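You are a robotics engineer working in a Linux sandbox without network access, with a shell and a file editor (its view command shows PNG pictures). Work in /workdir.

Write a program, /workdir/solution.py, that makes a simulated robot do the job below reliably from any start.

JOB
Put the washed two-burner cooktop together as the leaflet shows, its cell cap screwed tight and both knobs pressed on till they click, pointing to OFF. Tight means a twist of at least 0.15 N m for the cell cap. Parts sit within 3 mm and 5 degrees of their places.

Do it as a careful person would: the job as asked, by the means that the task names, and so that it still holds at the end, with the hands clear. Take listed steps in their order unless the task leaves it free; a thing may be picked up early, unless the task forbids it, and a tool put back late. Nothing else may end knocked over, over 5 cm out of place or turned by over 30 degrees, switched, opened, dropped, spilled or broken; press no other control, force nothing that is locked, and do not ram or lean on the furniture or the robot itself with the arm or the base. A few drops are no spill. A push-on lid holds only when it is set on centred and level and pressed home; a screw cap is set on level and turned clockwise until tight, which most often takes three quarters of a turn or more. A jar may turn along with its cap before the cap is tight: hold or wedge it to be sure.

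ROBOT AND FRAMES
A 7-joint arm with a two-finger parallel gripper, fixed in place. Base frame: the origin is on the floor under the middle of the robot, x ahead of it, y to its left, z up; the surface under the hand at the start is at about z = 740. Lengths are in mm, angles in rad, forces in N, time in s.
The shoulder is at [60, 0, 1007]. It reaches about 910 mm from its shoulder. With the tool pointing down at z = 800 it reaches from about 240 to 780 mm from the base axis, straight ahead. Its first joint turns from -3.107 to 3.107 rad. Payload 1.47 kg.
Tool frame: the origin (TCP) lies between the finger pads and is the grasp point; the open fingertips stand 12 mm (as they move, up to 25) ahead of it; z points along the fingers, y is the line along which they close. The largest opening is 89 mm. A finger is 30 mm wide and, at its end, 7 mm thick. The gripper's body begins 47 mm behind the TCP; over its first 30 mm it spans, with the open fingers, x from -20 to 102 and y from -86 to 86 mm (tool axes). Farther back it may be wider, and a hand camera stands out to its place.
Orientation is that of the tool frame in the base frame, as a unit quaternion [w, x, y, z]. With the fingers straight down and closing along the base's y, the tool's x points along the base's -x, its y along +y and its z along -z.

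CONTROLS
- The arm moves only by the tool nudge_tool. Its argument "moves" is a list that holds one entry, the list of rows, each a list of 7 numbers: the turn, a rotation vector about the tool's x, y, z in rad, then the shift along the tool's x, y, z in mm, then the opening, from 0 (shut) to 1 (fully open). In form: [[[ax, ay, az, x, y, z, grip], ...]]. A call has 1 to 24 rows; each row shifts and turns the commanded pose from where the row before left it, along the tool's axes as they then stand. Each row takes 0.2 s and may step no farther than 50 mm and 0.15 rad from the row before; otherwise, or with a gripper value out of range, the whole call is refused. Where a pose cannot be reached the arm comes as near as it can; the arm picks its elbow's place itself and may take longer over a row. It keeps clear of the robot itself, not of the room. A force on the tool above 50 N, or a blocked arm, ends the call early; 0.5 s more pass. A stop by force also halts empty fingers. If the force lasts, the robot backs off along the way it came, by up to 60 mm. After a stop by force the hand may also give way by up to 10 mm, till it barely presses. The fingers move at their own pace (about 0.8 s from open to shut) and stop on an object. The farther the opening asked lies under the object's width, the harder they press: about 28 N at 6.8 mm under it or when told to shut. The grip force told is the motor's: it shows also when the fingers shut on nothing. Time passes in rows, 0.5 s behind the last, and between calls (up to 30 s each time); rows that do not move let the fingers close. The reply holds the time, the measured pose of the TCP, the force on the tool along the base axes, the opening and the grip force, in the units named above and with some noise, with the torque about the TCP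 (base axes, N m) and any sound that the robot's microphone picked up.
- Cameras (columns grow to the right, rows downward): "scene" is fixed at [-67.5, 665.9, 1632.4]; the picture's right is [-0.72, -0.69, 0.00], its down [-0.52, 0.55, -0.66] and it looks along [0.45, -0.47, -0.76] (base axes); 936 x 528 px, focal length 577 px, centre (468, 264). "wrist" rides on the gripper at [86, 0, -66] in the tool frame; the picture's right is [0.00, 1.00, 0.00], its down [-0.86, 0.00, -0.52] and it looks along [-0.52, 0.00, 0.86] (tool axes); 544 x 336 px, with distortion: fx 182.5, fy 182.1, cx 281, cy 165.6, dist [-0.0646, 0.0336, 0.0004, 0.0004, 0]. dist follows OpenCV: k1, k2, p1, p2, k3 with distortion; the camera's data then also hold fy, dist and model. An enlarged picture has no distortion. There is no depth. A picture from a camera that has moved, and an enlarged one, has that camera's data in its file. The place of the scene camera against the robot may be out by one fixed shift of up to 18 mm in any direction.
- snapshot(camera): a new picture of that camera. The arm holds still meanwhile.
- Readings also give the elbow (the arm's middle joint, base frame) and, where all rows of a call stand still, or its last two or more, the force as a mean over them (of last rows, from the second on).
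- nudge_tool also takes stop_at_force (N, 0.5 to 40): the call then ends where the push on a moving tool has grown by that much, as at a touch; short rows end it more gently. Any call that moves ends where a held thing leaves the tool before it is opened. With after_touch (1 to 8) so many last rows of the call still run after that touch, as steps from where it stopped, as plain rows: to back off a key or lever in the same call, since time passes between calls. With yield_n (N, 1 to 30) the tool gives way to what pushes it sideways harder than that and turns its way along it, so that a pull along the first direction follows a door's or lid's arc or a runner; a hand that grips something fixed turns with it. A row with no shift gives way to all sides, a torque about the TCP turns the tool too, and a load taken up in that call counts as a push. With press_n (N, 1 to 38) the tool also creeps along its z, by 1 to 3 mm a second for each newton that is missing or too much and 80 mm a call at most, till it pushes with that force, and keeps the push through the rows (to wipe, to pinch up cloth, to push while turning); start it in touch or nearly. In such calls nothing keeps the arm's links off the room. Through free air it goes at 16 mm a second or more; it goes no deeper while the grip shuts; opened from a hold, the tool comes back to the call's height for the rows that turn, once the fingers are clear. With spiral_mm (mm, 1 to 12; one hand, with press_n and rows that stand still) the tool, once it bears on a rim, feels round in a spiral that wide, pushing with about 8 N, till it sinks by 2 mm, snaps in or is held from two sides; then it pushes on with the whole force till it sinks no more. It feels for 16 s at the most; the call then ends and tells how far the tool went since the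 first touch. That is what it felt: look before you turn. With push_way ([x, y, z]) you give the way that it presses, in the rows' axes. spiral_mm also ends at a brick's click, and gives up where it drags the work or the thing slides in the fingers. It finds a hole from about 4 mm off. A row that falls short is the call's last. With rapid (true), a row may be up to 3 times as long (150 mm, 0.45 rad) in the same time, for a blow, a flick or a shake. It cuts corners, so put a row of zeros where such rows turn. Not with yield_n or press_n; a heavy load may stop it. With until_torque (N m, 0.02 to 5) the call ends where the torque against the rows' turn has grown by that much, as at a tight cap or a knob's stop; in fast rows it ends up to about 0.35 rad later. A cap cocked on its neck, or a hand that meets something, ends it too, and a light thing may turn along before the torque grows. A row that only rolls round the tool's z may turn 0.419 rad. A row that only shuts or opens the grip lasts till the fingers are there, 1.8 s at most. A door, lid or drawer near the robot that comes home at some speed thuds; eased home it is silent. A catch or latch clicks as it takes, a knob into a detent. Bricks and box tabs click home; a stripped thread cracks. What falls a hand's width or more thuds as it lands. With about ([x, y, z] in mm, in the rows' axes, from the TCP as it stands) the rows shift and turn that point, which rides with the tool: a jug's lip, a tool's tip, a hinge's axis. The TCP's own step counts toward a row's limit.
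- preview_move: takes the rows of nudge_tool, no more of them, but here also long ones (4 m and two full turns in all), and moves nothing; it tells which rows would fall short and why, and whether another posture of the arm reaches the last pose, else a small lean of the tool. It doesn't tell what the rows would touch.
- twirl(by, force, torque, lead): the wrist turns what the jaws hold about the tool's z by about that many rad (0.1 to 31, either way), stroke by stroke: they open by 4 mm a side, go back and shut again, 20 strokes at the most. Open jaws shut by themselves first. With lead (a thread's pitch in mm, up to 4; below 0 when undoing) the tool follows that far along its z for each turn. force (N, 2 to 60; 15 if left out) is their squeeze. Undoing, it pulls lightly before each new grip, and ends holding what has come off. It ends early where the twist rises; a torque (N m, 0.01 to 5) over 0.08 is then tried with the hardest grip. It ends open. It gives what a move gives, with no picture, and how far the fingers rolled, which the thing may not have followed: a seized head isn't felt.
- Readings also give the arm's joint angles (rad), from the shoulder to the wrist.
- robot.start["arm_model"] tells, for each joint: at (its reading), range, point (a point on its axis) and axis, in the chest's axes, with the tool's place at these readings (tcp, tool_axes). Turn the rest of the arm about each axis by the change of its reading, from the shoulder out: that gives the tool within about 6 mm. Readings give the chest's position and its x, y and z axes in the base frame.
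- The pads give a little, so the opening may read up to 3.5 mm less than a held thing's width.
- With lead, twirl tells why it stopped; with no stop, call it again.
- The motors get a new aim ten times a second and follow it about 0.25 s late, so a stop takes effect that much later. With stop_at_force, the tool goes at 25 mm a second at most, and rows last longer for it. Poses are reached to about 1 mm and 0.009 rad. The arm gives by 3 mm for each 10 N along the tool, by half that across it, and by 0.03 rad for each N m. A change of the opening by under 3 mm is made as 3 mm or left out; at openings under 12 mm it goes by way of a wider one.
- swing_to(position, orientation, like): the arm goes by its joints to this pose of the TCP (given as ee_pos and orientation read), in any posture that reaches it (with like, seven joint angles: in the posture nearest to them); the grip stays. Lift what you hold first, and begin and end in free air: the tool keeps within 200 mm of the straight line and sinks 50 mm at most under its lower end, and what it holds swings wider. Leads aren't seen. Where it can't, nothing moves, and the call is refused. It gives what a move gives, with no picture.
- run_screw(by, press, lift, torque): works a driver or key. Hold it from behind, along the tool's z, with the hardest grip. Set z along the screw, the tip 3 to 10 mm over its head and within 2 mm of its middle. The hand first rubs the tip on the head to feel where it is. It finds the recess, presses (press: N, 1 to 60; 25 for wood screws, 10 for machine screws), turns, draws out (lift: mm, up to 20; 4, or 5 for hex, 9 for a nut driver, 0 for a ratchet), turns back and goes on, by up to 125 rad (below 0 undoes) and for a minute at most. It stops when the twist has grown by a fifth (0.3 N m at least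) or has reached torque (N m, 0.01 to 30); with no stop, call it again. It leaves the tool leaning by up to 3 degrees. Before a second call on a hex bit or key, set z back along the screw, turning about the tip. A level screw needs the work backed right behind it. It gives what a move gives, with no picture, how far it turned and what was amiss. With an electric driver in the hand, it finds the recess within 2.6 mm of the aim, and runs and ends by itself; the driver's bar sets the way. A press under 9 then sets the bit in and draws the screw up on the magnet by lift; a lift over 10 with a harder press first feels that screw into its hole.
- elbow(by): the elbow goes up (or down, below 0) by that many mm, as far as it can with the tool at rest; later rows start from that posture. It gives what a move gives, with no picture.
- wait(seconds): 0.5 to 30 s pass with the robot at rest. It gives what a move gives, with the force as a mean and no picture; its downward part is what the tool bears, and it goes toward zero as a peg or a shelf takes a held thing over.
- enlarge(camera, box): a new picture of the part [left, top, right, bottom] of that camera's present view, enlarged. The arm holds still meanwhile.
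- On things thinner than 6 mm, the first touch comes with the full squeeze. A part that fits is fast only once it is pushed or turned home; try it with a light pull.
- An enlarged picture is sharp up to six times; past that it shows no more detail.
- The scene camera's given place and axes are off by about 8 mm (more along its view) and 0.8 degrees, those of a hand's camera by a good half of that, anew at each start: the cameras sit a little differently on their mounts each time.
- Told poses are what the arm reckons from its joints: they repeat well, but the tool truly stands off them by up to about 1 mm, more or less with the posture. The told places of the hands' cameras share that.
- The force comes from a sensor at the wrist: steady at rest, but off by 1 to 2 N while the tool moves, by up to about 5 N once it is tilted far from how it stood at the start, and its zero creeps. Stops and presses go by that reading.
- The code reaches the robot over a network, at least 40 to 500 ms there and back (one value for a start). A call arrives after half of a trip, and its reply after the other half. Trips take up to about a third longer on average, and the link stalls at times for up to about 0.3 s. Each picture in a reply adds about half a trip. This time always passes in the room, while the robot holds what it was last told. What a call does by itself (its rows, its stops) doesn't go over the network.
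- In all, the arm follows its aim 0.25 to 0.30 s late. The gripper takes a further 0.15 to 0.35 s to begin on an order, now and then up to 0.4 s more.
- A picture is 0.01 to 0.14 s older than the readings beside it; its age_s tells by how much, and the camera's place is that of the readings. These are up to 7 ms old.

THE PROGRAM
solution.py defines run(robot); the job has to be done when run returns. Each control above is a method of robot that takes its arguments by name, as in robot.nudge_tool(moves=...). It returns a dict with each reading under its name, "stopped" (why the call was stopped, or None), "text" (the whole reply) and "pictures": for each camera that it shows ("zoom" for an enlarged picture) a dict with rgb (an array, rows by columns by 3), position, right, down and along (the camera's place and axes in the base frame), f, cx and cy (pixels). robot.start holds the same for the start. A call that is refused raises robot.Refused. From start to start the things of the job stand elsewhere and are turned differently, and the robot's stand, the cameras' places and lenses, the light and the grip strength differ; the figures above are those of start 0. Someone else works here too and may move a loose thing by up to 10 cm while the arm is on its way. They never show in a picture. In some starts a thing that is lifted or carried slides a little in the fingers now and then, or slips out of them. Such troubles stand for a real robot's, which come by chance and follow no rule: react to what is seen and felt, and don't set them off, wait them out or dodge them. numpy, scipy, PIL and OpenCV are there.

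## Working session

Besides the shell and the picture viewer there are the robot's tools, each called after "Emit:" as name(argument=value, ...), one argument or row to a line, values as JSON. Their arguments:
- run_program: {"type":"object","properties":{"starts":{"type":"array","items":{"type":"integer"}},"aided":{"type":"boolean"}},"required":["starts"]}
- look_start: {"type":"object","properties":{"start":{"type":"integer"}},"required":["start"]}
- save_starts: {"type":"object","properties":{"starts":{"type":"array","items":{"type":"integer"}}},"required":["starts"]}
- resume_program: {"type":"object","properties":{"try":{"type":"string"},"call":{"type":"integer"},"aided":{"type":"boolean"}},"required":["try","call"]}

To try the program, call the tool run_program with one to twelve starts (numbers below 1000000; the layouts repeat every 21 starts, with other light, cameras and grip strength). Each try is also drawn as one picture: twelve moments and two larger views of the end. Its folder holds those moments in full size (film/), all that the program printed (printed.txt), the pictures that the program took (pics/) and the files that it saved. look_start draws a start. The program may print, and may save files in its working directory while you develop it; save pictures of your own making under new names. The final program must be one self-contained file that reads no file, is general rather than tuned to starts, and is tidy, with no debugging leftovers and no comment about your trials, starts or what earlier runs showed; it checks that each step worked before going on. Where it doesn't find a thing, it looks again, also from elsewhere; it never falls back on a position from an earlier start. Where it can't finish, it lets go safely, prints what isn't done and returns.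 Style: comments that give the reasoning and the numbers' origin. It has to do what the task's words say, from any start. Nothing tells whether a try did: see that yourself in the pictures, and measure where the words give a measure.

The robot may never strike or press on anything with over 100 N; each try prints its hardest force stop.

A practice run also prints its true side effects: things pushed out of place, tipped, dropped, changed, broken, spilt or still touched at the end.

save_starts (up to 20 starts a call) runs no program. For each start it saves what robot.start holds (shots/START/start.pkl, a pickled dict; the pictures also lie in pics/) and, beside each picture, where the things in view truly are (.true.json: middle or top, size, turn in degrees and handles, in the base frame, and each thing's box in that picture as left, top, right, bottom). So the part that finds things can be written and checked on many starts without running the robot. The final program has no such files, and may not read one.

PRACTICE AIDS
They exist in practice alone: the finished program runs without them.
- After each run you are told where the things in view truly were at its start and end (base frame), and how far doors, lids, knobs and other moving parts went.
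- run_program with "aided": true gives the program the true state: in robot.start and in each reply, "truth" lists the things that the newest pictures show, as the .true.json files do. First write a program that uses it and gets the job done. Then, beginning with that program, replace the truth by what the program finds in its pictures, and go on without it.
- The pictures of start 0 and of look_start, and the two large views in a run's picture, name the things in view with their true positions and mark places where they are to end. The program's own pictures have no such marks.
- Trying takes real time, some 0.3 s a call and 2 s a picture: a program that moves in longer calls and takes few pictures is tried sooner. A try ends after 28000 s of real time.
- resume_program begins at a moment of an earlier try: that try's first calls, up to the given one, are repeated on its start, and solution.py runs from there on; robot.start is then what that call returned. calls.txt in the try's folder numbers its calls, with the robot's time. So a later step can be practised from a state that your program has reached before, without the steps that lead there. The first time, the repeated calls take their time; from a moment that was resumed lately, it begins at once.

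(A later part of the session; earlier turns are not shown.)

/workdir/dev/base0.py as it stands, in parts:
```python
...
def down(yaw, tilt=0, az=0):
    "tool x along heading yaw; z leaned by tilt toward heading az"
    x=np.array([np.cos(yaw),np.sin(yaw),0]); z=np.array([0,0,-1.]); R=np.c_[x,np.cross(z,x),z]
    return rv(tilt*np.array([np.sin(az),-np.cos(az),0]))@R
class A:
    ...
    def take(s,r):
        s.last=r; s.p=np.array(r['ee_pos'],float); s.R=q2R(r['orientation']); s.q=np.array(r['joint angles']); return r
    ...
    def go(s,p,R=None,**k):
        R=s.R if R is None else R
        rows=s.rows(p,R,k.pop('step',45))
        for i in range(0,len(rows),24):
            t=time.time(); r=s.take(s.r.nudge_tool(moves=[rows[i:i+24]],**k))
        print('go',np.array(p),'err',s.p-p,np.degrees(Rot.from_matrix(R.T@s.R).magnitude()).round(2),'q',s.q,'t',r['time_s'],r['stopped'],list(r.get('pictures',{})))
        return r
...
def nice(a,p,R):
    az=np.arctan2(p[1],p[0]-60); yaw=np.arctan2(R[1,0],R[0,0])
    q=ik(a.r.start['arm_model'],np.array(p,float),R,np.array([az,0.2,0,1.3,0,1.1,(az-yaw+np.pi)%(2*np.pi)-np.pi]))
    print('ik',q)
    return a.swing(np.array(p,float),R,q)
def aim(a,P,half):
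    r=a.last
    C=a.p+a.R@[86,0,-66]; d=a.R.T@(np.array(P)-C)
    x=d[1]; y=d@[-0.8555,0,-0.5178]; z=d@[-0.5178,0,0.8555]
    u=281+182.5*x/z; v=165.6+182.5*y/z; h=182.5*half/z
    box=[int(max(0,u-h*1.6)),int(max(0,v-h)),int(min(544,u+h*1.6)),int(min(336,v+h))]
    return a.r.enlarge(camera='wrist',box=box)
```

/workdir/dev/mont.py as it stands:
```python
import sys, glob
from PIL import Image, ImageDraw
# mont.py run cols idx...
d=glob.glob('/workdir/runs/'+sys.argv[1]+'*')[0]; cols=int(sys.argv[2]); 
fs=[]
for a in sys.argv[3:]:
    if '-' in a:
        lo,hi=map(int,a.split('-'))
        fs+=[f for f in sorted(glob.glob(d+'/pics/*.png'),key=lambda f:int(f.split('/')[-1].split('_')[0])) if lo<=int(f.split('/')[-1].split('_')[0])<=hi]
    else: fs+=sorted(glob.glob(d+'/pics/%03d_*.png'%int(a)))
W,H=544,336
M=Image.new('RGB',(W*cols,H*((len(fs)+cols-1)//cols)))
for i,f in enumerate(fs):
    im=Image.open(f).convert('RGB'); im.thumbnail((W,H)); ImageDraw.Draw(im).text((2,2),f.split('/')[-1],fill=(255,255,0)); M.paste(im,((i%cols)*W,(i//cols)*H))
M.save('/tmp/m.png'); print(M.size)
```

```bash
cd /workdir; D=$(ls -d runs/* | tail -1); grep -v ^ik $D/printed.txt | cut -c1-170 | head -30;  python3 dev/mont.py $(basename $D) 4 1-40; cp /tmp/m.png /tmp/m1.png;  python3 dev/mont.py $(basename $D) 4 41-140
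```

```text
swing [ 450.    0. 1000.] err [-0.1 -0.5  0. ] 0.23 q [-0.007 -0.284  0.005  2.238  0.002  1.192 -0.002] t 4.1 None
swing [561.286 405.351 940.   ] err [-0.086  0.449 -0.2  ] 0.01 q [ 0.654  0.648  0.04   1.211 -0.026  1.285 -2.452] t 7.7 None
go [561.286 405.351 850.   ] err [-0.286 -0.451 -0.5  ] 0.16 q [ 0.641  0.714  0.054  1.363 -0.04   1.066 -2.443] t 8.9 None []
go [529.001 405.227 845.   ] err [-0.401 -0.127  0.5  ] 0.01 q [ 0.661  0.627  0.066  1.522 -0.045  0.995 -2.405] t 10.2 None []
go [528.6 405.1 950. ] err [ 0.5 -0.1 -0.8] 0.11 q [ 0.677  0.534  0.049  1.363 -0.026  1.244 -2.417] t 11.8 None []
swing [366. -81. 940.] err [-0.4  0.2 -0.3] 0.16 q [-0.241 -0.503 -0.016  2.592 -0.009  1.054  0.009] t 15.4 None
go [366. -81. 835.] err [ 0.6 -0.2 -0.2] 0.23 q [-0.237 -0.281 -0.023  2.754 -0.01   0.672  0.007] t 16.8 None []
go [ 472.338 -109.148  870.   ] err [-0.138  0.348  0.5  ] 0.11 q [-0.232 -0.005 -0.026  2.346 -0.002  0.803  0.002] t 18.3 None []
go [ 472.338 -109.148  850.   ] err [-0.338 -0.452  0.5  ] 0.23 q [-0.232  0.031 -0.028  2.372  0.     0.735 -0.002] t 19.2 None []
go [ 472.  -109.6  950. ] err [0.2 0.4 0.6] 0.26 q [-0.229 -0.129 -0.03   2.234 -0.005  1.03   0.003] t 20.8 None []
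swing [313. 101. 940.] err [-0.7  0.4 -0.3] 0.44 q [ 0.379 -0.695  0.007  2.717  0.     1.115 -0.002] t 22.5 None
go [313. 101. 835.] err [-0.3 -0.5  0.4] 0.51 q [ 0.372 -0.464  0.005  2.897  0.009  0.716 -0.007] t 23.9 None []
go [415.16  141.783 870.   ] err [ 0.44  -0.083 -0.1  ] 0.18 q [ 0.367 -0.145  0.014  2.503  0.002  0.782 -0.003] t 25.4 None []
go [415.16  141.783 850.   ] err [-0.76   0.017 -0.3  ] 0.2 q [ 0.365 -0.101  0.016  2.527  0.002  0.717  0.005] t 26.3 None []
go [414.4 141.8 950. ] err [0.4 0.4 1. ] 0.18 q [ 0.361 -0.276  0.019  2.374  0.005  1.04   0.003] t 27.9 None []
swing [ 317. -269.  940.] err [-0.2 -0.3  0.3] 0.38 q [-0.796 -0.295 -0.012  2.424 -0.003  1.016  0.007] t 30.2 None
go [ 317. -269.  835.] err [0.5 0.2 0. ] 0.41 q [-0.782 -0.096 -0.026  2.573 -0.005  0.665 -0.002] t 31.5 None []
go [ 392.987 -348.536  870.   ] err [-0.287 -0.264 -0.1  ] 0.27 q [-0.773  0.162 -0.037  2.142  0.009  0.838 -0.005] t 33.0 None []
go [ 392.987 -348.536  850.   ] err [0.413 0.536 0.4  ] 0.28 q [-0.771  0.194 -0.037  2.162  0.01   0.782 -0.003] t 34.0 None []
go [ 393.4 -348.   950. ] err [-0.4 -0.5  0.4] 0.4 q [-0.759  0.056 -0.049  2.025  0.002  1.059 -0.007] t 35.5 None []
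swing [380.043 405.38  940.   ] err [-0.543 -0.08   0.1  ] 0.36 q [ 0.808  0.18   0.103  1.899 -0.026  1.066 -2.541] t 39.2 None
go [380.043 405.38  850.   ] err [ 0.657  0.72  -0.4  ] 0.34 q [ 0.86   0.3    0.042  2.014 -0.009  0.827 -2.553] t 40.5 None []
go [228.214 354.902 845.   ] err [-0.114 -0.702 -0.2  ] 0.37 q [ 0.958 -0.061  0.168  2.499  0.023  0.7   -2.353] t 42.4 None []
go [228.1 354.2 950. ] err [-0.6  0.6  0.2] 0.57 q [ 0.956 -0.244  0.166  2.344  0.042  1.035 -2.365] t 43.9 None []
swing [297.  -8. 940.] err [ 0.1  0.  -0.3] 0.44 q [-0.042 -0.855  0.003  2.798  0.009  1.196 -0.005] t 47.5 None
go [297.  -8. 835.] err [-1.  -0.2  0.1] 0.66 q [-0.04  -0.642  0.016  3.009  0.     0.778 -0.002] t 48.8 None []
go [406.937 -11.711 870.   ] err [ 0.863 -0.489  0.8  ] 0.21 q [-0.045 -0.265  0.01   2.618  0.002  0.787  0.   ] t 50.3 None []
go [406.937 -11.711 850.   ] err [-0.537 -0.389 -0.7  ] 0.38 q [-0.044 -0.216  0.007  2.644  0.009  0.716 -0.009] t 51.2 None []
go [406.4 -12.1 950. ] err [-0.2  0.6  1.5] 0.36 q [-0.042 -0.405  0.007  2.485  0.007  1.059 -0.005] t 52.7 None []
swing [ 336. -155.  940.] err [-0.3  0.1  0.1] 0.34 q [-0.494 -0.503 -0.019  2.59  -0.005  1.058  0.007] t 54.3 None
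(2176, 1008)
(2176, 1008)
```

View /tmp/m1.png

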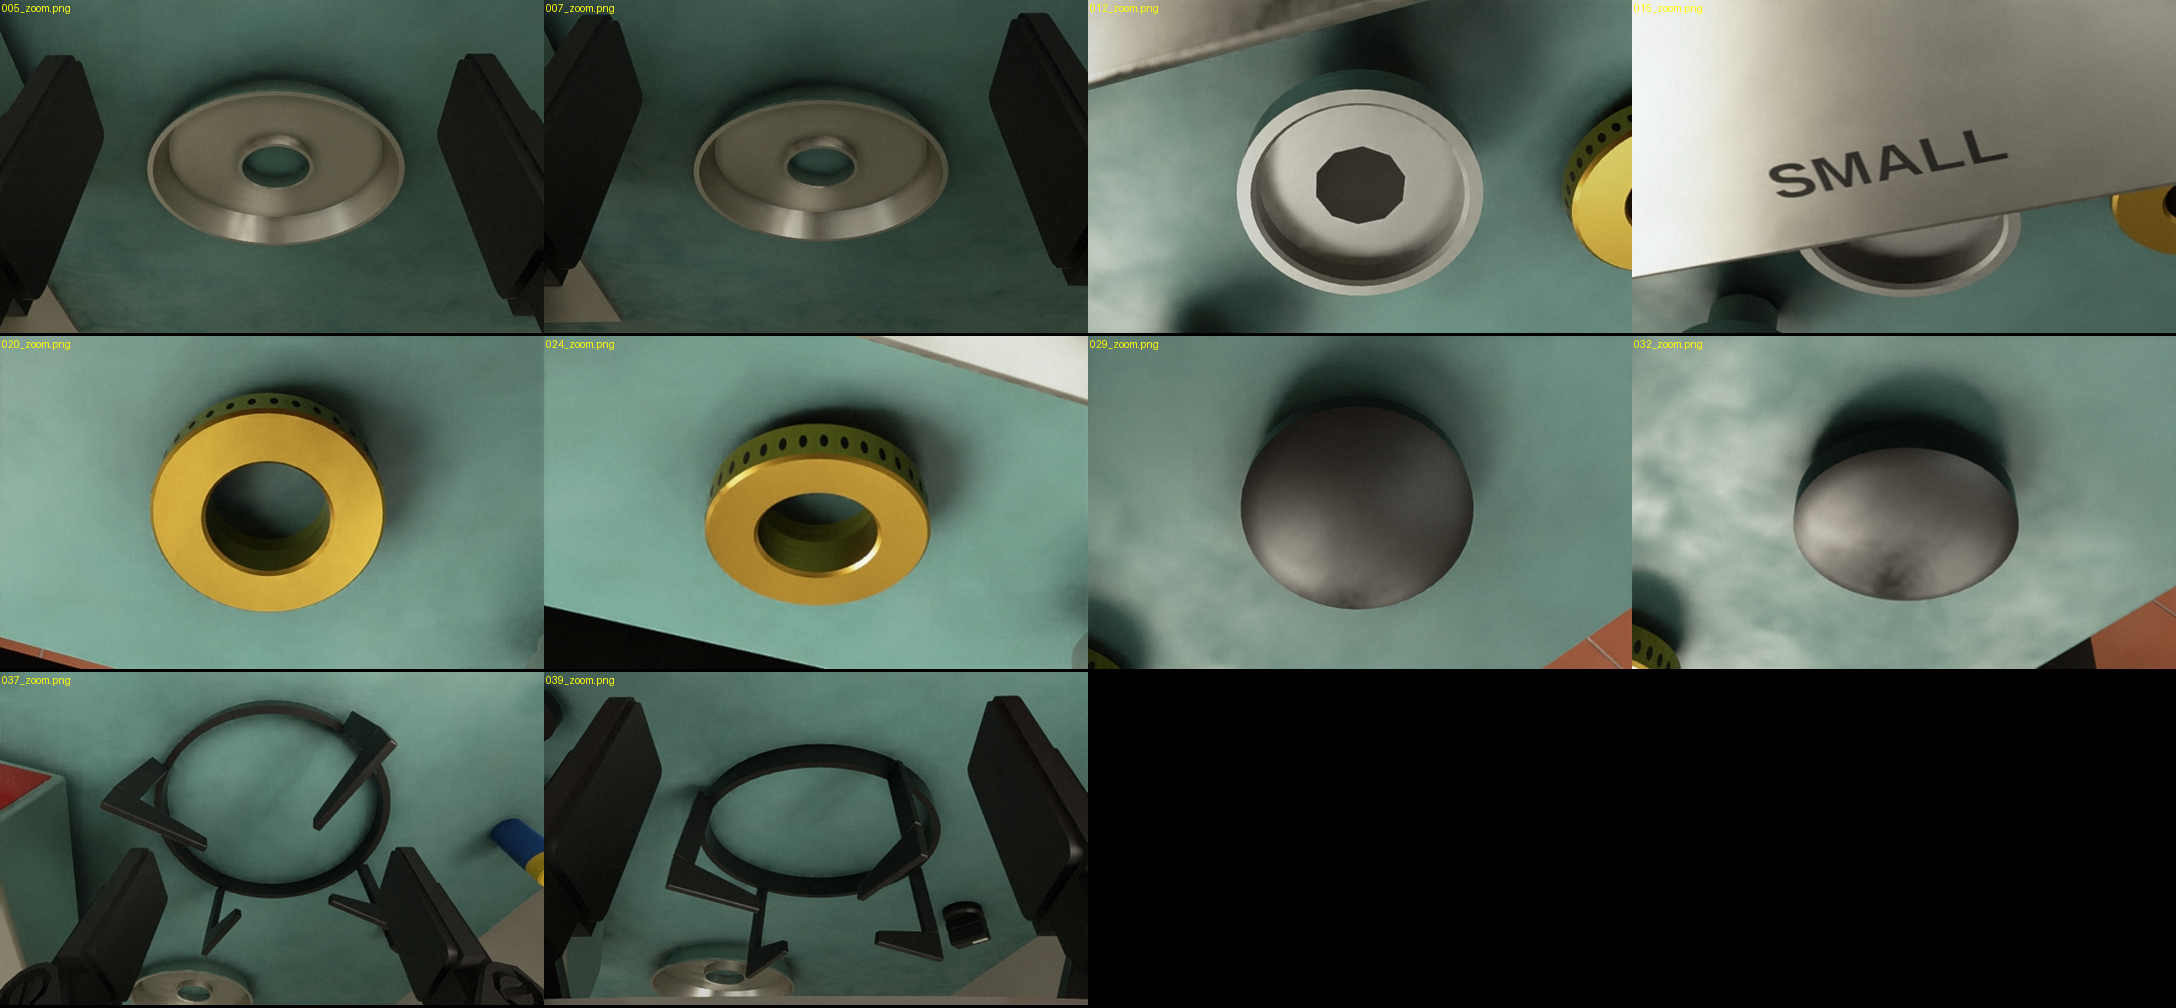

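View /tmp/m.png

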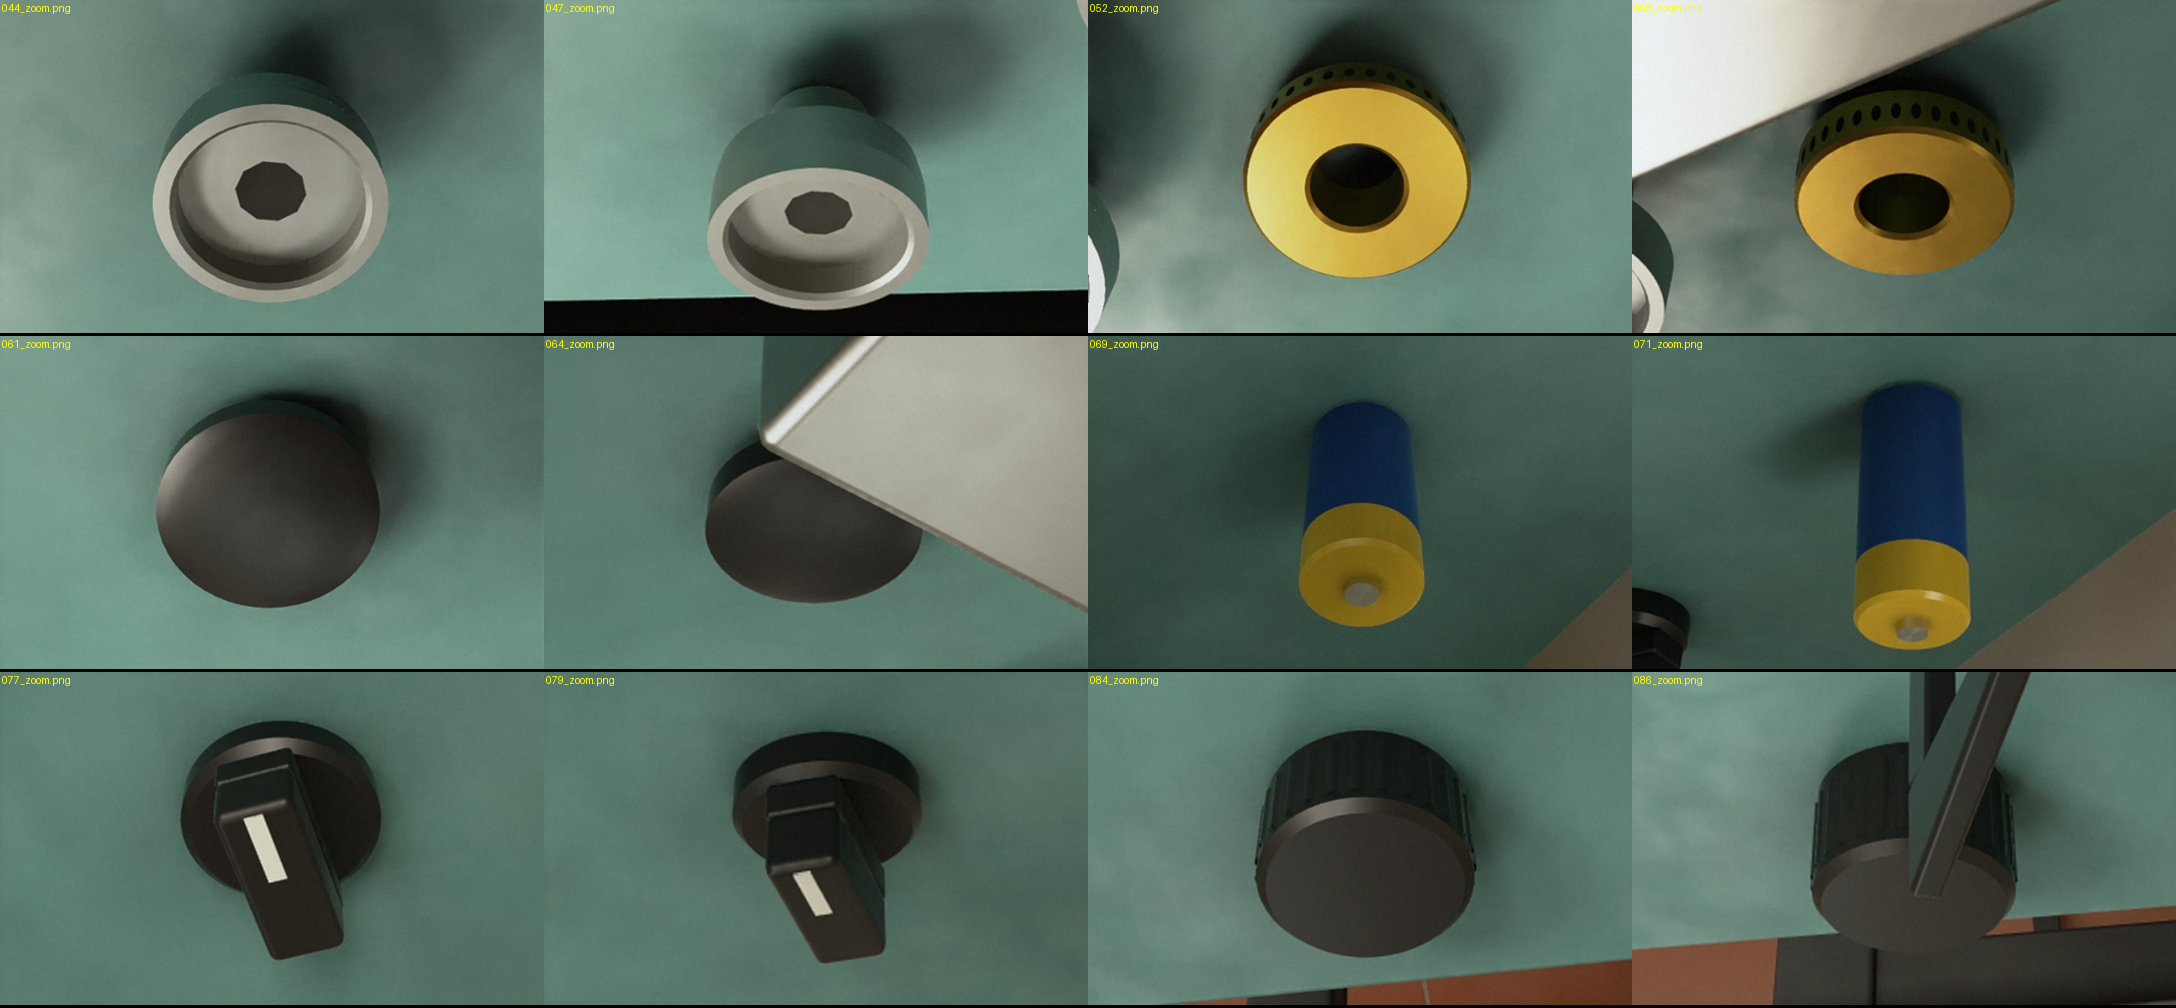

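```bash
cd /workdir/dev; cat > e3.py <<'EOF'
def run(robot):
    a=A(robot)
    ck=[t for t in robot.start['truth'] if 'cooktop' in t['name']][0]['centre']
    c=np.array([ck[0],ck[1],0.])
    F={'L':(c+[20,150,825],26),'S':(c+[20,-150,825],26),'H':(c+[95,0,822],26),'kl':(c+[-95,35,822],16),'ks':(c+[-95,-35,822],16)}
    log=[]
    def shots():
        for n,(P,h) in F.items():
            C=a.p+a.R@[86,0,-66]; d=a.R.T@(P-C)
            x=d[1]; y=d@[-0.8555,0,-0.5178]; z=d@[-0.5178,0,0.8555]
            if z>0 and abs(x/z)<1.2 and -0.7<y/z<0.65 and np.linalg.norm(d)<330:
                r=aim(a,P,h+8); log.append((n,r['pictures']['zoom'],a.p.copy(),a.R.copy(),a.q.copy()))
    for p,yaw,t,az in [([-40,0,930],0,0,0),([-40,0,930],2.0,0,0),([-40,0,930],-2.0,0,0),([40,0,900],2.9,0,0),([40,0,900],-2.9,0,0),([0,100,880],1.0,0,0),([0,-100,880],-1.0,0,0),([0,0,1000],0,0,0),
                       ([-60,0,880],0.8,0.5,0.8),([-60,0,880],-0.8,0.5,-0.8),([30,0,880],0,0.3,np.pi),([-150,0,900],2.8,0.3,0),([0,60,870],-1.6,0,0),([0,-60,870],1.6,0,0)]:
        nice(a,c+p,down(yaw,t,az)); robot.wait(seconds=0.5); shots()
    pickle.dump(log,open('cal.pkl','wb'))
    nice(a,c+[20,150,900],down(0))
    for d in [0.3]*6+[-0.3]*6+[1,1,-1,-1,0,0,0]:
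        r=a.take(robot.nudge_tool(moves=[[[0,0,0,d,0,0,1]]])); print(d,r['ee_pos'],r['orientation'],r['force'],r['wrist_torque'],r['time_s'])
    for i in range(6):
        a.go(c+[25,145,895],down(0))
    r=a.take(robot.nudge_tool(moves=[[[0,0,0.4,40,0,0,1]]])) if 0 else a.take(robot.nudge_tool(moves=[[[0,0,0.14,40,0,0,1]]])); print(r['ee_pos'])
    print(robot.wait(seconds=1)['text'])
EOF
cat base0.py e3.py > ../solution.py
```

```text
(no output)
```

Emit:
run_program(
  starts=[0],
  aided=true,
)

```text
start 0: the program ran to its end; ended at 117 s after 109 calls; force stops 0; side effects: none; picture: runs/006_start0/film.png
truly, at the start (base frame, mm): drip ring middle [729.0, 406.0, 748.0], turned -65.0 degrees; large burner cup middle [366.0, -81.0, 756.0], turned -90.0 degrees; large flame ring middle [313.0, 101.0, 748.0], turned 168.0 degrees; large flame cover middle [317.0, -269.0, 747.0], turned 58.0 degrees; pot stand middle [418.0, 418.0, 773.0], turned -59.0 degrees; drip ring middle [733.0, -421.0, 748.0], turned -4.0 degrees; small burner cup middle [297.0, -8.0, 756.0], turned -62.0 degrees; small flame ring middle [336.0, -155.0, 748.0], turned 164.0 degrees; small flame cover middle [352.0, 215.0, 747.0], turned 142.0 degrees; pot stand middle [380.0, -466.0, 773.0], turned 25.0 degrees; igniter cell middle [375.0, 610.0, 765.0], turned 107.0 degrees; control knob middle [515.0, 593.0, 753.0], turned 59.0 degrees; control knob middle [556.0, -434.0, 753.0], turned 34.0 degrees; cell cap middle [332.0, -645.0, 751.0], turned 59.0 degrees; two-burner cooktop middle [565.0, -15.0, 786.0], turned -90.0 degrees
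truly, at the end (base frame, mm): drip ring middle [729.0, 406.0, 748.0], turned -65.0 degrees; large burner cup middle [366.0, -81.0, 756.0], turned -90.0 degrees; large flame ring middle [313.0, 101.0, 748.0], turned 168.0 degrees; large flame cover middle [317.0, -269.0, 747.0], turned 58.0 degrees; pot stand middle [418.0, 418.0, 773.0], turned -59.0 degrees; drip ring middle [733.0, -421.0, 748.0], turned -4.0 degrees; small burner cup middle [297.0, -8.0, 756.0], turned -62.0 degrees; small flame ring middle [336.0, -155.0, 748.0], turned 164.0 degrees; small flame cover middle [352.0, 215.0, 747.0], turned 142.0 degrees; pot stand middle [380.0, -466.0, 773.0], turned 25.0 degrees; igniter cell middle [375.0, 610.0, 765.0], turned 107.0 degrees; control knob middle [515.0, 593.0, 753.0], turned 59.0 degrees; control knob middle [556.0, -434.0, 753.0], turned 34.0 degrees; two-burner cooktop middle [565.0, -15.0, 786.0], turned -90.0 degrees; leaflet middle [917.0, -4.0, 873.0], turned -89.0 degrees
 0.0] 95.2
0.3 [586.0, 135.4, 899.9] [0.001, 1.0, 0.0, 0.002] [0.1, -0.4, -0.3] [0.05, 0.0, 0.0] 96.1
0.3 [586.9, 134.8, 899.7] [0.001, 1.0, 0.0, 0.002] [-0.1, -0.2, -0.2] [0.02, -0.02, 0.0] 97.0
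-0.3 [586.9, 135.0, 899.8] [0.001, 1.0, 0.0, 0.002] [0.0, -0.6, -0.2] [0.08, -0.01, 0.0] 97.9
-0.3 [586.0, 135.6, 900.1] [0.001, 1.0, 0.0, 0.002] [-0.1, -0.2, -0.2] [0.02, -0.02, 0.0] 98.8
-0.3 [586.1, 135.2, 900.0] [0.001, 1.0, 0.0, 0.002] [0.1, -0.5, -0.1] [0.06, 0.01, 0.0] 99.7
-0.3 [586.1, 135.2, 900.0] [0.001, 1.0, 0.0, 0.002] [-0.1, -0.4, -0.2] [0.05, -0.02, -0.01] 100.6
-0.3 [585.4, 134.5, 900.0] [0.001, 1.0, 0.0, 0.002] [-0.1, -0.4, -0.1] [0.05, -0.03, 0.0] 101.5
-0.3 [584.7, 135.4, 899.9] [0.001, 1.0, 0.0, 0.002] [0.1, -0.3, 0.0] [0.04, 0.01, -0.01] 102.4
1 [586.1, 135.3, 899.7] [0.001, 1.0, 0.0, 0.002] [0.2, 0.1, -0.3] [-0.02, 0.03, 0.0] 103.3
1 [586.9, 134.3, 900.0] [0.001, 1.0, 0.0, 0.002] [0.3, -0.1, -0.4] [0.01, 0.04, 0.0] 104.2
-1 [586.3, 135.3, 900.0] [0.001, 1.0, 0.0, 0.002] [0.4, -0.2, -0.2] [0.03, 0.07, 0.0] 105.2
-1 [584.7, 135.2, 900.2] [0.001, 1.0, 0.0, 0.002] [0.2, -0.1, -0.2] [0.01, 0.04, 0.0] 106.0
0 [584.6, 135.1, 900.0] [0.001, 1.0, 0.0, 0.002] [0.0, -0.2, -0.3] [0.02, 0.01, 0.0] 107.0
0 [584.6, 135.2, 900.0] [0.001, 1.0, 0.0, 0.002] [0.3, -0.2, -0.2] [0.02, 0.04, 0.0] 107.8
0 [584.6, 135.2, 900.0] [0.001, 1.0, 0.0, 0.002] [0.2, -0.1, -0.1] [0.01, 0.04, 0.0] 108.8
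go [590. 130. 895.] err [ 0.3 -0.4  0. ] 0.32 q [0.236 0.323 0.003 1.84  0.003 0.983 0.237] t 109.7 None []
go [590. 130. 895.] err [-0.5  0.2  0. ] 0.26 q [ 0.241  0.318  0.003  1.847 -0.005  0.974  0.246] t 110.6 None []
go [590. 130. 895.] err [ 0.1 -0.3  0.2] 0.26 q [0.234 0.321 0.003 1.84  0.003 0.983 0.236] t 111.5 None []
go [590. 130. 895.] err [1.3 0.4 0.4] 0.49 q [ 0.243  0.326  0.002  1.831 -0.01   0.988  0.25 ] t 112.4 None []
go [590. 130. 895.] err [-1.1  0.1 -0.7] 0.26 q [0.236 0.319 0.003 1.845 0.003 0.977 0.237] t 113.3 None []
go [590. 130. 895.] err [ 0.2 -0.6 -0.7] 0.26 q [ 0.237  0.319  0.002  1.847 -0.005  0.974  0.243] t 114.2 None []
[630.6, 129.9, 895.7]
time_s: 116.9
ee_pos: [630.6, 129.5, 895.6]
orientation: [0.001, 0.998, -0.068, 0.001]
force: [0.1, 0.2, -0.4]
mean force: [0.05, 0.19, -0.43]
wrist_torque: [-0.04, 0.02, 0.0]
gripper_width: 88.8
grasp_force: 0.1
joint angles: [0.241, 0.449, -0.019, 1.653, 0.007, 1.04, 0.356]
elbow: [229.1, 41.0, 1248.1]
chest position: [0.0, -0.0, 1007.0]
chest axes: [[1.0, 0.0, 0.0], [0.0, 1.0, 0.0], [0.0, 0.0, 1.0]]
```

```bash
cd /workdir; D=$(ls -d runs/* | tail -1); ls $D; tail -42 $D/printed.txt | cut -c1-170 | head -8;  ls $D/pics/*.png | wc -l
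```

```text
cal.pkl
calls.txt
film
film.png
pics
printed.txt
solution.py
ik [-0.147  0.247 -0.     2.024 -0.     0.871 -1.748]
swing [565. -75. 870.] err [-0.1  0.2 -0.2] 0.12 q [-0.197  0.246  0.052  2.026 -0.019  0.866 -1.735] t 86.6 None
ik [ 0.252  0.303  0.     1.852 -0.     0.987  0.252]
swing [585. 135. 900.] err [ 0.3 -0.1 -0.3] 0.34 q [ 0.248  0.302  0.005  1.854 -0.007  0.983  0.258] t 91.6 None
0.3 [585.3, 134.7, 899.7] [0.001, 1.0, 0.0, 0.002] [0.0, -0.6, -0.3] [0.08, 0.0, 0.0] 92.5
0.3 [585.3, 134.7, 899.7] [0.001, 1.0, 0.0, 0.002] [-0.1, -0.4, -0.2] [0.06, -0.02, 0.0] 93.4
0.3 [585.3, 134.7, 899.7] [0.001, 1.0, 0.0, 0.002] [0.1, -0.6, -0.3] [0.08, 0.0, 0.01] 94.3
0.3 [586.0, 135.5, 899.7] [0.001, 1.0, 0.0, 0.002] [-0.2, -0.5, -0.1] [0.07, -0.04, 0.0] 95.2
55
```

```bash
cd /workdir/dev; cat > vis0.py <<'EOF'
import numpy as np, cv2, json, pickle, glob
from scipy.spatial.transform import Rotation as Rot
from PIL import Image
np.set_printoptions(precision=3, suppress=True, linewidth=160)
def rv(v): return Rot.from_rotvec(v).as_matrix()
def load(run,i):
    f=glob.glob('/workdir/runs/%03d*/pics/%03d_*.png'%(run,i))[0]
    d=json.load(open(f[:-4]+'.json')); d['rgb']=np.array(Image.open(f).convert('RGB')); return d
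class Pic:
    def __init__(s,d):
        s.rgb=d['rgb']; s.f=d['f']; s.c=np.array([d['cx'],d['cy']])-0.5
        s.p0=np.array(d['position'],float); M=np.array([d['right'],d['down'],d['along']],float).T
        u,_,vt=np.linalg.svd(M); s.R0=u@vt; s.set(np.zeros(7))
        s.L=cv2.GaussianBlur(np.log(s.rgb.astype(np.float32)+20),(0,0),1.0)
    def set(s,h):
        s.p=s.p0+s.R0@h[:3]; s.R=s.R0@rv(h[3:6]); s.k=1+(h[6] if len(h)>6 else 0)
    def proj(s,P):
        d=(P-s.p)@s.R; return s.c+s.f*s.k*d[...,:2]/d[...,2:]
    def hit(s,uv,z):
        d=np.r_[(np.array(uv)-s.c)/s.f/s.k,1]@s.R.T; return s.p+d*(z-s.p[2])/d[2]
    def samp(s,uv):
        sh=uv.shape[:-1]; m=uv.reshape(sh[0],-1,2).astype(np.float32)
        return cv2.remap(s.L,m[...,0],m[...,1],cv2.INTER_LINEAR,borderMode=cv2.BORDER_REPLICATE).reshape(sh+(3,))
def circ(c,r,z,n=90):
    a=np.arange(n)*2*np.pi/n
    return np.c_[c[0]+r*np.cos(a),c[1]+r*np.sin(a),np.full(n,z)],np.c_[-np.sin(a),np.cos(a),np.zeros(n)]
def rzmap(pics,c,rs,zs,side=0):
    S=np.zeros((len(zs),len(rs)))
    for p in pics:
        for i,z in enumerate(zs):
            a=np.arange(60)*2*np.pi/60; u=np.c_[np.cos(a),np.sin(a),0*a]; t=np.c_[-np.sin(a),np.cos(a),0*a]
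            P=np.array([c[0],c[1],z])+rs[:,None,None]*u
            uv=p.proj(P); T=p.proj(P+0.1*t)-uv; T/=np.linalg.norm(T,axis=-1,keepdims=True)+1e-9; N=T[...,::-1]*[1,-1]
            g=np.linalg.norm(p.samp(uv+N)-p.samp(uv-N),axis=-1); gt=np.linalg.norm(p.samp(uv+T)-p.samp(uv-T),axis=-1)
            S[i]+=((g-gt)/(g+0.08)).mean(1)
    return S/len(pics)
def peaks(S,rs,zs,n=10,thr=0.15):
    from scipy.ndimage import maximum_filter
    m=(S==maximum_filter(S,7))&(S>thr); iz,ir=np.nonzero(m); o=np.argsort(-S[iz,ir])[:n]
    return [(round(float(rs[ir[k]]),2),round(float(zs[iz[k]]),2),round(float(S[iz[k],ir[k]]),2)) for k in o]
EOF
cat > /tmp/a.py <<'EOF'
import sys; sys.path.insert(0,'/workdir/dev')
from vis0 import *
log=pickle.load(open('/workdir/runs/006_start0/cal.pkl','rb'))
print([l[0] for l in log])
ims=[]
from PIL import ImageDraw
for i,l in enumerate(log):
    im=Image.fromarray(l[1]['rgb']).resize((272,168)); ImageDraw.Draw(im).text((2,2),f'{i} {l[0]}',fill=(255,255,0)); ims.append(im)
M=Image.new('RGB',(272*8,168*7))
for i,im in enumerate(ims): M.paste(im,(i%8*272,i//8*168))
M.resize((1632,882)).save('/tmp/m.png')
l=log[0]; R=l[3]; p=Pic(l[1]); print(R.T@(p.p0-l[2]), R.T@p.R0)
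print(np.mean([l[3].T@(Pic(l[1]).p0-l[2]) for l in log],0), np.mean([l[3].T@Pic(l[1]).R0 for l in log],0).round(5).tolist())
EOF
python3 /tmp/a.py
```

```text
['L', 'S', 'kl', 'ks', 'S', 'H', 'kl', 'ks', 'L', 'H', 'kl', 'ks', 'L', 'S', 'H', 'L', 'S', 'H', 'L', 'H', 'kl', 'ks', 'S', 'H', 'kl', 'ks', 'L', 'S', 'H', 'kl', 'ks', 'S', 'H', 'kl', 'ks', 'L', 'H', 'kl', 'ks', 'L', 'S', 'H', 'kl', 'ks', 'L', 'kl', 'ks', 'L', 'H', 'kl', 'S', 'H', 'ks']
[ 86.234   0.386 -67.348] [[ 0.001 -0.856 -0.516]
 [ 1.    -0.     0.003]
 [-0.003 -0.516  0.856]]
[ 86.51    0.118 -66.893] [[0.00063, -0.85591, -0.51711], [1.0, 0.00014, 0.00098], [-0.00076, -0.51711, 0.85591]]
```

View /tmp/m.png

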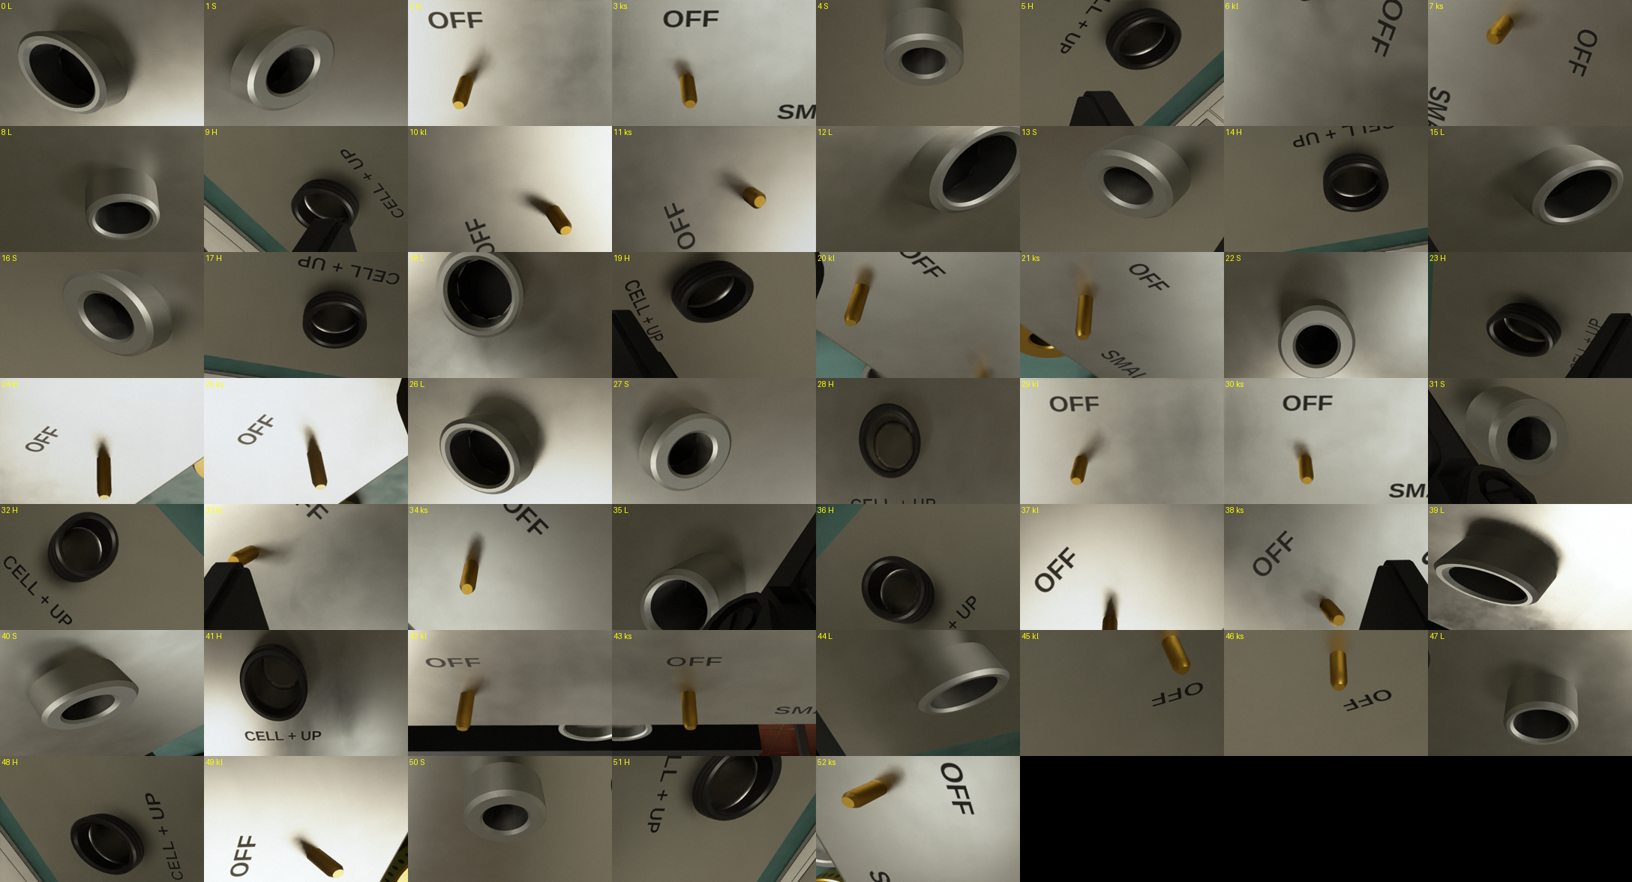

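```bash
cd /workdir/dev; cat > /tmp/a.py <<'EOF'
import sys; sys.path.insert(0,'/workdir/dev')
from vis0 import *
from scipy.optimize import least_squares
log=pickle.load(open('/workdir/runs/006_start0/cal.pkl','rb'))
P=[Pic(l[1]) for l in log]
pts={2:(51,104),3:(78,104),10:(158,104),11:(148,75),24:(104,118),25:(117,109),29:(58,103),30:(83,103),34:(59,85),38:(115,116),49:(134,114),52:(32,45),
0:(62,73),8:(122,91),15:(149,64),18:(70,36),26:(72,78),39:(57,81),44:(146,61),47:(113,93),1:(86,70),4:(107,61),13:(108,59),16:(108,63),22:(92,93),27:(80,73),31:(101,60),40:(88,77),50:(97,62),5:(123,42),14:(131,63),17:(131,75),19:(101,43),28:(72,62),41:(69,56),48:(105,94)}
names=['L','S','H','kl','ks']
x0=np.r_[np.zeros(6),585,135,830,585,-165,830,660,-15,825,470,20,830,470,-50,830]
def res(x):
    o=[]
    for i,uv in pts.items():
        P[i].set(x[:6]); k=names.index(log[i][0]); h,w=P[i].rgb.shape[:2]
        o+=list(P[i].proj(x[6+3*k:9+3*k])-np.array(uv)*[w/204,h/126])
    return np.array(o)
r=least_squares(res,x0,loss='soft_l1',f_scale=2); print(r.x[:6],r.x[6:].reshape(-1,3)-[565,-15,740],np.abs(r.fun).mean())
h=r.x[:6]
for p in P: p.set(h)
for k,n in enumerate(names):
    c=r.x[6+3*k:9+3*k]; rs=np.arange(1,24,0.1); zs=np.arange(805,840,0.2)
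    S=rzmap([p for p,l in zip(P,log) if l[0]==n],c,rs,zs); print(n,peaks(S,rs,zs-740,8,0.08))
np.save('/tmp/x.npy',r.x)
EOF
python3 /tmp/a.py
```

```text
[ 1.002  1.387  6.931  0.006 -0.003  0.002] [[  15.365  165.878   90.614]
 [  16.151 -136.016   92.346]
 [  96.207   15.294   82.732]
 [-107.875   53.553   88.956]
 [-107.467  -26.153   89.619]] 2.33446504133739
L [(17.8, 93.4, 0.49), (17.0, 92.6, 0.48), (15.4, 91.0, 0.48), (14.1, 92.0, 0.37), (18.9, 92.6, 0.37), (21.4, 90.8, 0.29), (20.6, 90.0, 0.28), (19.3, 90.6, 0.2)]
S [(11.4, 92.4, 0.71), (13.0, 94.0, 0.56), (21.1, 92.0, 0.42), (19.0, 94.0, 0.39), (11.4, 95.2, 0.22), (20.9, 75.8, 0.19), (15.4, 96.0, 0.12), (16.9, 88.0, 0.12)]
H [(17.2, 83.2, 0.46), (16.3, 84.2, 0.44), (15.2, 85.2, 0.37), (15.6, 72.6, 0.37), (13.6, 83.2, 0.34), (12.8, 76.4, 0.33), (16.7, 80.0, 0.33), (15.7, 81.0, 0.33)]
kl [(1.9, 89.6, 0.21), (2.6, 75.4, 0.15), (2.6, 98.8, 0.08)]
ks [(1.9, 89.8, 0.4), (2.9, 88.0, 0.17), (2.8, 75.6, 0.17)]
```

```bash
cd /workdir/dev; cat >> vis0.py <<'EOF'
def inside(poly,u,z):
    res=np.zeros(u.shape,bool); poly=np.asarray(poly,float)
    for (u0,z0),(u1,z1) in zip(poly,np.roll(poly,-1,0)):
        if z0!=z1: res^=((z0>z)!=(z1>z))&(u<u0+(z-z0)*(u1-u0)/(z1-z0))
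    return res
def visible(prof,P,cam,floor=None):
    d=cam-P; d/=np.linalg.norm(d,axis=1)[:,None]
    t=np.r_[0.4,0.8,np.arange(1.2,70,0.7)]
    Q=P[:,None]+d[:,None]*t[None,:,None]
    return ~inside(prof,np.hypot(Q[...,0],Q[...,1]),Q[...,2]).any(1)
def measure(p,P,T,rng):
    uv=p.proj(P); t=p.proj(P+0.1*T)-uv; t/=np.linalg.norm(t,axis=1)[:,None]+1e-9; N=t[:,::-1]*[1,-1]
    s=np.arange(-rng-1,rng+1.01,0.5)
    I=sum(p.samp(uv[:,None]+N[:,None]*s[None,:,None]+k*t[:,None]) for k in (-1.5,0,1.5))/3
    g=np.linalg.norm(I[:,2:]-I[:,:-2],axis=2); s=s[1:-1]
    pk=(g[:,1:-1]>=g[:,:-2])&(g[:,1:-1]>g[:,2:])
    sc=pk*g[:,1:-1]/(g[:,1:-1]+0.05)*np.exp(-0.5*(s[1:-1]/rng)**2)
    k=sc.argmax(1)+1; i=np.arange(len(k)); a,b,c=g[i,k-1],g[i,k],g[i,k+1]
    off=s[k]+0.25*(a-c)/np.minimum(a-2*b+c,-1e-9)
    h,w=p.rgb.shape[:2]
    ok=(sc.max(1)>0)&(b>0.015)&(uv[:,0]>3)&(uv[:,0]<w-4)&(uv[:,1]>3)&(uv[:,1]<h-4)
    return uv+N*np.clip(off,-rng,rng)[:,None],N,ok*b**2/(b**2+0.04**2)
EOF
cat > cal1.py <<'EOF'
import sys; sys.path.insert(0,'/workdir/dev')
from vis0 import *
from scipy.optimize import least_squares
log=pickle.load(open('/workdir/runs/006_start0/cal.pkl','rb'))
P=[Pic(l[1]) for l in log]
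x=np.load('/tmp/x.npy'); names=['L','S','H','kl','ks']
prof={'L':[(21,75),(21,91),(19,93),(17.1,93),(15.5,91.4),(15.5,75)],'S':[(21,75),(21,91),(19,93),(13,93),(11.4,91.4),(11.4,75)],
'H':[(17.2,75),(17.2,83),(16.3,84),(15,84),(13.6,82.6),(13.6,75)],'kl':[(3,75),(3,87.2),(1.9,89),(0,89),(0,75)]}
prof['ks']=prof['kl']
use={'L':[0,1,2,3,4],'S':[0,1,2,3,4],'H':[0,1,2,3,4],'kl':[0,1,2],'ks':[0,1,2]}
h=np.r_[x[:6],0]; C={n:np.r_[x[6+3*k:8+3*k],740.5] for k,n in enumerate(names)}
prof={n:np.array(v,float) for n,v in prof.items()}
views=sorted({tuple(l[2]) for l in log}); vi=[views.index(tuple(l[2])) for l in log]
dv=np.zeros((len(views),3))
for it,(rng,free) in enumerate([(8,0),(6,0),(4,0),(3,0),(3,1),(2,1),(2,1),(2,2),(2,2),(1.5,2)]):
    obs=[]
    for j,(p,l) in enumerate(zip(P,log)):
        n=l[0]; p.set(h); p.p=p.p+dv[vi[j]]
        for k in use[n]:
            Q,T=circ((0,0),*prof[n][k],n=60 if n in 'LSH' else 24); v=visible(prof[n],Q,p.p-C[n])
            if v.sum()<3: continue
            uv,N,w=measure(p,Q[v]+C[n],T[v],rng); m=w>0
            obs.append((j,n,k,(Q[v]/prof[n][k][0])[m]*[1,1,0],uv[m],N[m],w[m]))
    def unpack(y):
        hh=h+y[:7]*[1,1,1,.01,.01,.01,.01*(free>0)]; CC={n:C[n]+[y[7+2*k],y[8+2*k],y[17]] for k,n in enumerate(names)}; pp={}; o=18
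        for n in names:
            m=len(use[n]); pp[n]=prof[n].copy(); pp[n][:m]+=y[o:o+2*m].reshape(-1,2)*(free>0); o+=2*m
        return hh,CC,pp,dv+y[o:].reshape(-1,3)*(free>1)
    def res(y):
        hh,CC,pp,dd=unpack(y); o=[]
        for j,p in enumerate(P): p.set(hh); p.p=p.p+dd[vi[j]]
        for j,n,k,u,uv,N,w in obs:
            o.append(w*((P[j].proj(u*pp[n][k][0]+CC[n]+[0,0,pp[n][k][1]])-uv)*N).sum(1))
        return np.r_[np.concatenate(o),y*0.3,dd.ravel()*2,(pp['L'][2][1]-93)*10]
    r=least_squares(res,np.zeros(18+42+3*len(views)),loss='cauchy',f_scale=rng/4,max_nfev=8); h,C,prof,dv=unpack(r.x)
    print(rng,free,h.round(4),np.median(np.abs(r.fun)))
for n in names: print(n,C[n]-[565,0,740],prof[n][:len(use[n])].round(2).tolist())
for v,d in zip(views,dv): print(np.array(v),d)
np.save('/tmp/h.npy',h)
EOF
time python3 cal1.py
```

```text
8 0 [ 1.101  0.936  6.82   0.005 -0.004  0.005  0.   ] 1.0645822609395115
6 0 [ 1.15   0.911  6.761  0.004 -0.004  0.005  0.   ] 0.797386892501308
4 0 [ 1.132  0.984  6.625  0.004 -0.004  0.005  0.   ] 0.6987152496229198
3 0 [ 1.104  1.065  6.515  0.005 -0.004  0.005  0.   ] 0.6224744902947277
3 1 [ 1.205  1.028  6.564  0.004 -0.004  0.005  0.   ] 0.4409285435856527
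2 1 [ 1.25   1.047  6.482  0.004 -0.005  0.005  0.   ] 0.39292140548538573
2 1 [ 1.256  1.051  6.462  0.004 -0.005  0.005  0.   ] 0.39382334586144263
2 2 [ 0.968  0.894  6.665  0.004 -0.003  0.004  0.   ] 0.18020649063598226
2 2 [ 0.958  0.862  6.757  0.004 -0.003  0.004  0.   ] 0.1725820240363164
1.5 2 [ 0.982  0.862  6.744  0.004 -0.003  0.004  0.   ] 0.16223938569351787
L [ 15.135 149.427   0.56 ] [[20.99, 74.98], [21.0, 90.98], [18.98, 93.0], [16.91, 93.06], [15.39, 91.45]]
S [  15.883 -150.599    0.56 ] [[21.0, 75.57], [21.03, 91.55], [19.01, 93.62], [12.95, 93.67], [11.41, 92.08]]
H [95.555 -0.39   0.56 ] [[17.12, 75.2], [17.18, 83.21], [16.18, 84.32], [14.64, 84.4], [13.64, 83.29]]
kl [-107.593   39.092    0.56 ] [[2.9, 75.02], [2.94, 86.86], [1.98, 89.06]]
ks [-107.411  -40.867    0.56 ] [[2.93, 75.15], [2.96, 87.03], [1.97, 89.17]]
[415.2 -14.9 899.8] [ 0.09  -0.348 -0.133]
[504.7 -15.3 879.8] [-0.194 -0.063 -0.199]
[505.2 -15.  879.8] [ 0.032 -0.361 -0.044]
[524.9 -14.6 930. ] [0.182 0.115 0.085]
[525.  -14.9 929.7] [-0.1   -0.     0.145]
[525.3 -15.6 929.8] [-0.12   0.188 -0.091]
[564.9 -74.8 869.8] [0.139 0.09  0.005]
[564.9  44.7 870. ] [ 0.021 -0.009  0.035]
[565.  -15.1 999.9] [ 0.003  0.254 -0.041]
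[ 565.1 -115.4  880. ] [ 0.074 -0.091  0.428]
[565.1  85.5 880.1] [-0.415  0.104 -0.598]
[595.  -15.4 880.2] [-0.052 -0.128 -0.006]
[605.  -14.7 900. ] [-0.128 -0.052  0.127]
[605.4 -14.8 900.1] [0.141 0.012 0.043]
real	0m48.207s
user	1m3.632s
sys	0m0.551s
```

```bash
cd /workdir/dev; cat > e4.py <<'EOF'
def run(robot):
    a=A(robot)
    T=robot.start['truth']
    nice(a,[450,0,1000],down(0))
    log=[]
    seen=set()
    for th in T:
        n=th['name']
        if n in seen or 'cooktop' in n: continue
        if n=='control knob' and th['centre'][1]>0: continue
        seen.add(n)
        c=np.array(th['centre']); az=np.arctan2(c[1],c[0]-60); r=np.hypot(c[0]-60,c[1])
        half=max(th['size'])*0.62+8
        big=th['size'][0]>100
        if r<450: V=[(0.0,-40,900),(1.5,10,860),(-1.5,10,860),(1.2,130,860),(-1.2,130,860)]
        elif r<700: V=[(0.0,-80,920),(1.6,10,880),(-1.6,10,880),(2.6,120,860),(-2.6,120,860),(2.9,20,900)]
        else: V=[(0,-110,900),(2.6,130,880),(-2.6,130,880),(2.2,200,860),(-2.2,200,860)]
        for dy,off,z in V:
            yaw=az+dy; d=np.array([np.cos(yaw),np.sin(yaw),0]); p=c+d*off; p[2]=z
            try: nice(a,p,down(yaw))
            except robot.Refused as e: print('refused',e); continue
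            rr=aim(a,c,half); log.append((n,rr['pictures']['zoom'],th))
    pickle.dump(log,open('parts.pkl','wb'))
EOF
sed -i 's/^        print(.swing.*$//; s/^    print(.ik.*$//' base0.py
cat base0.py e4.py > ../solution.py
```

```text
(no output)
```

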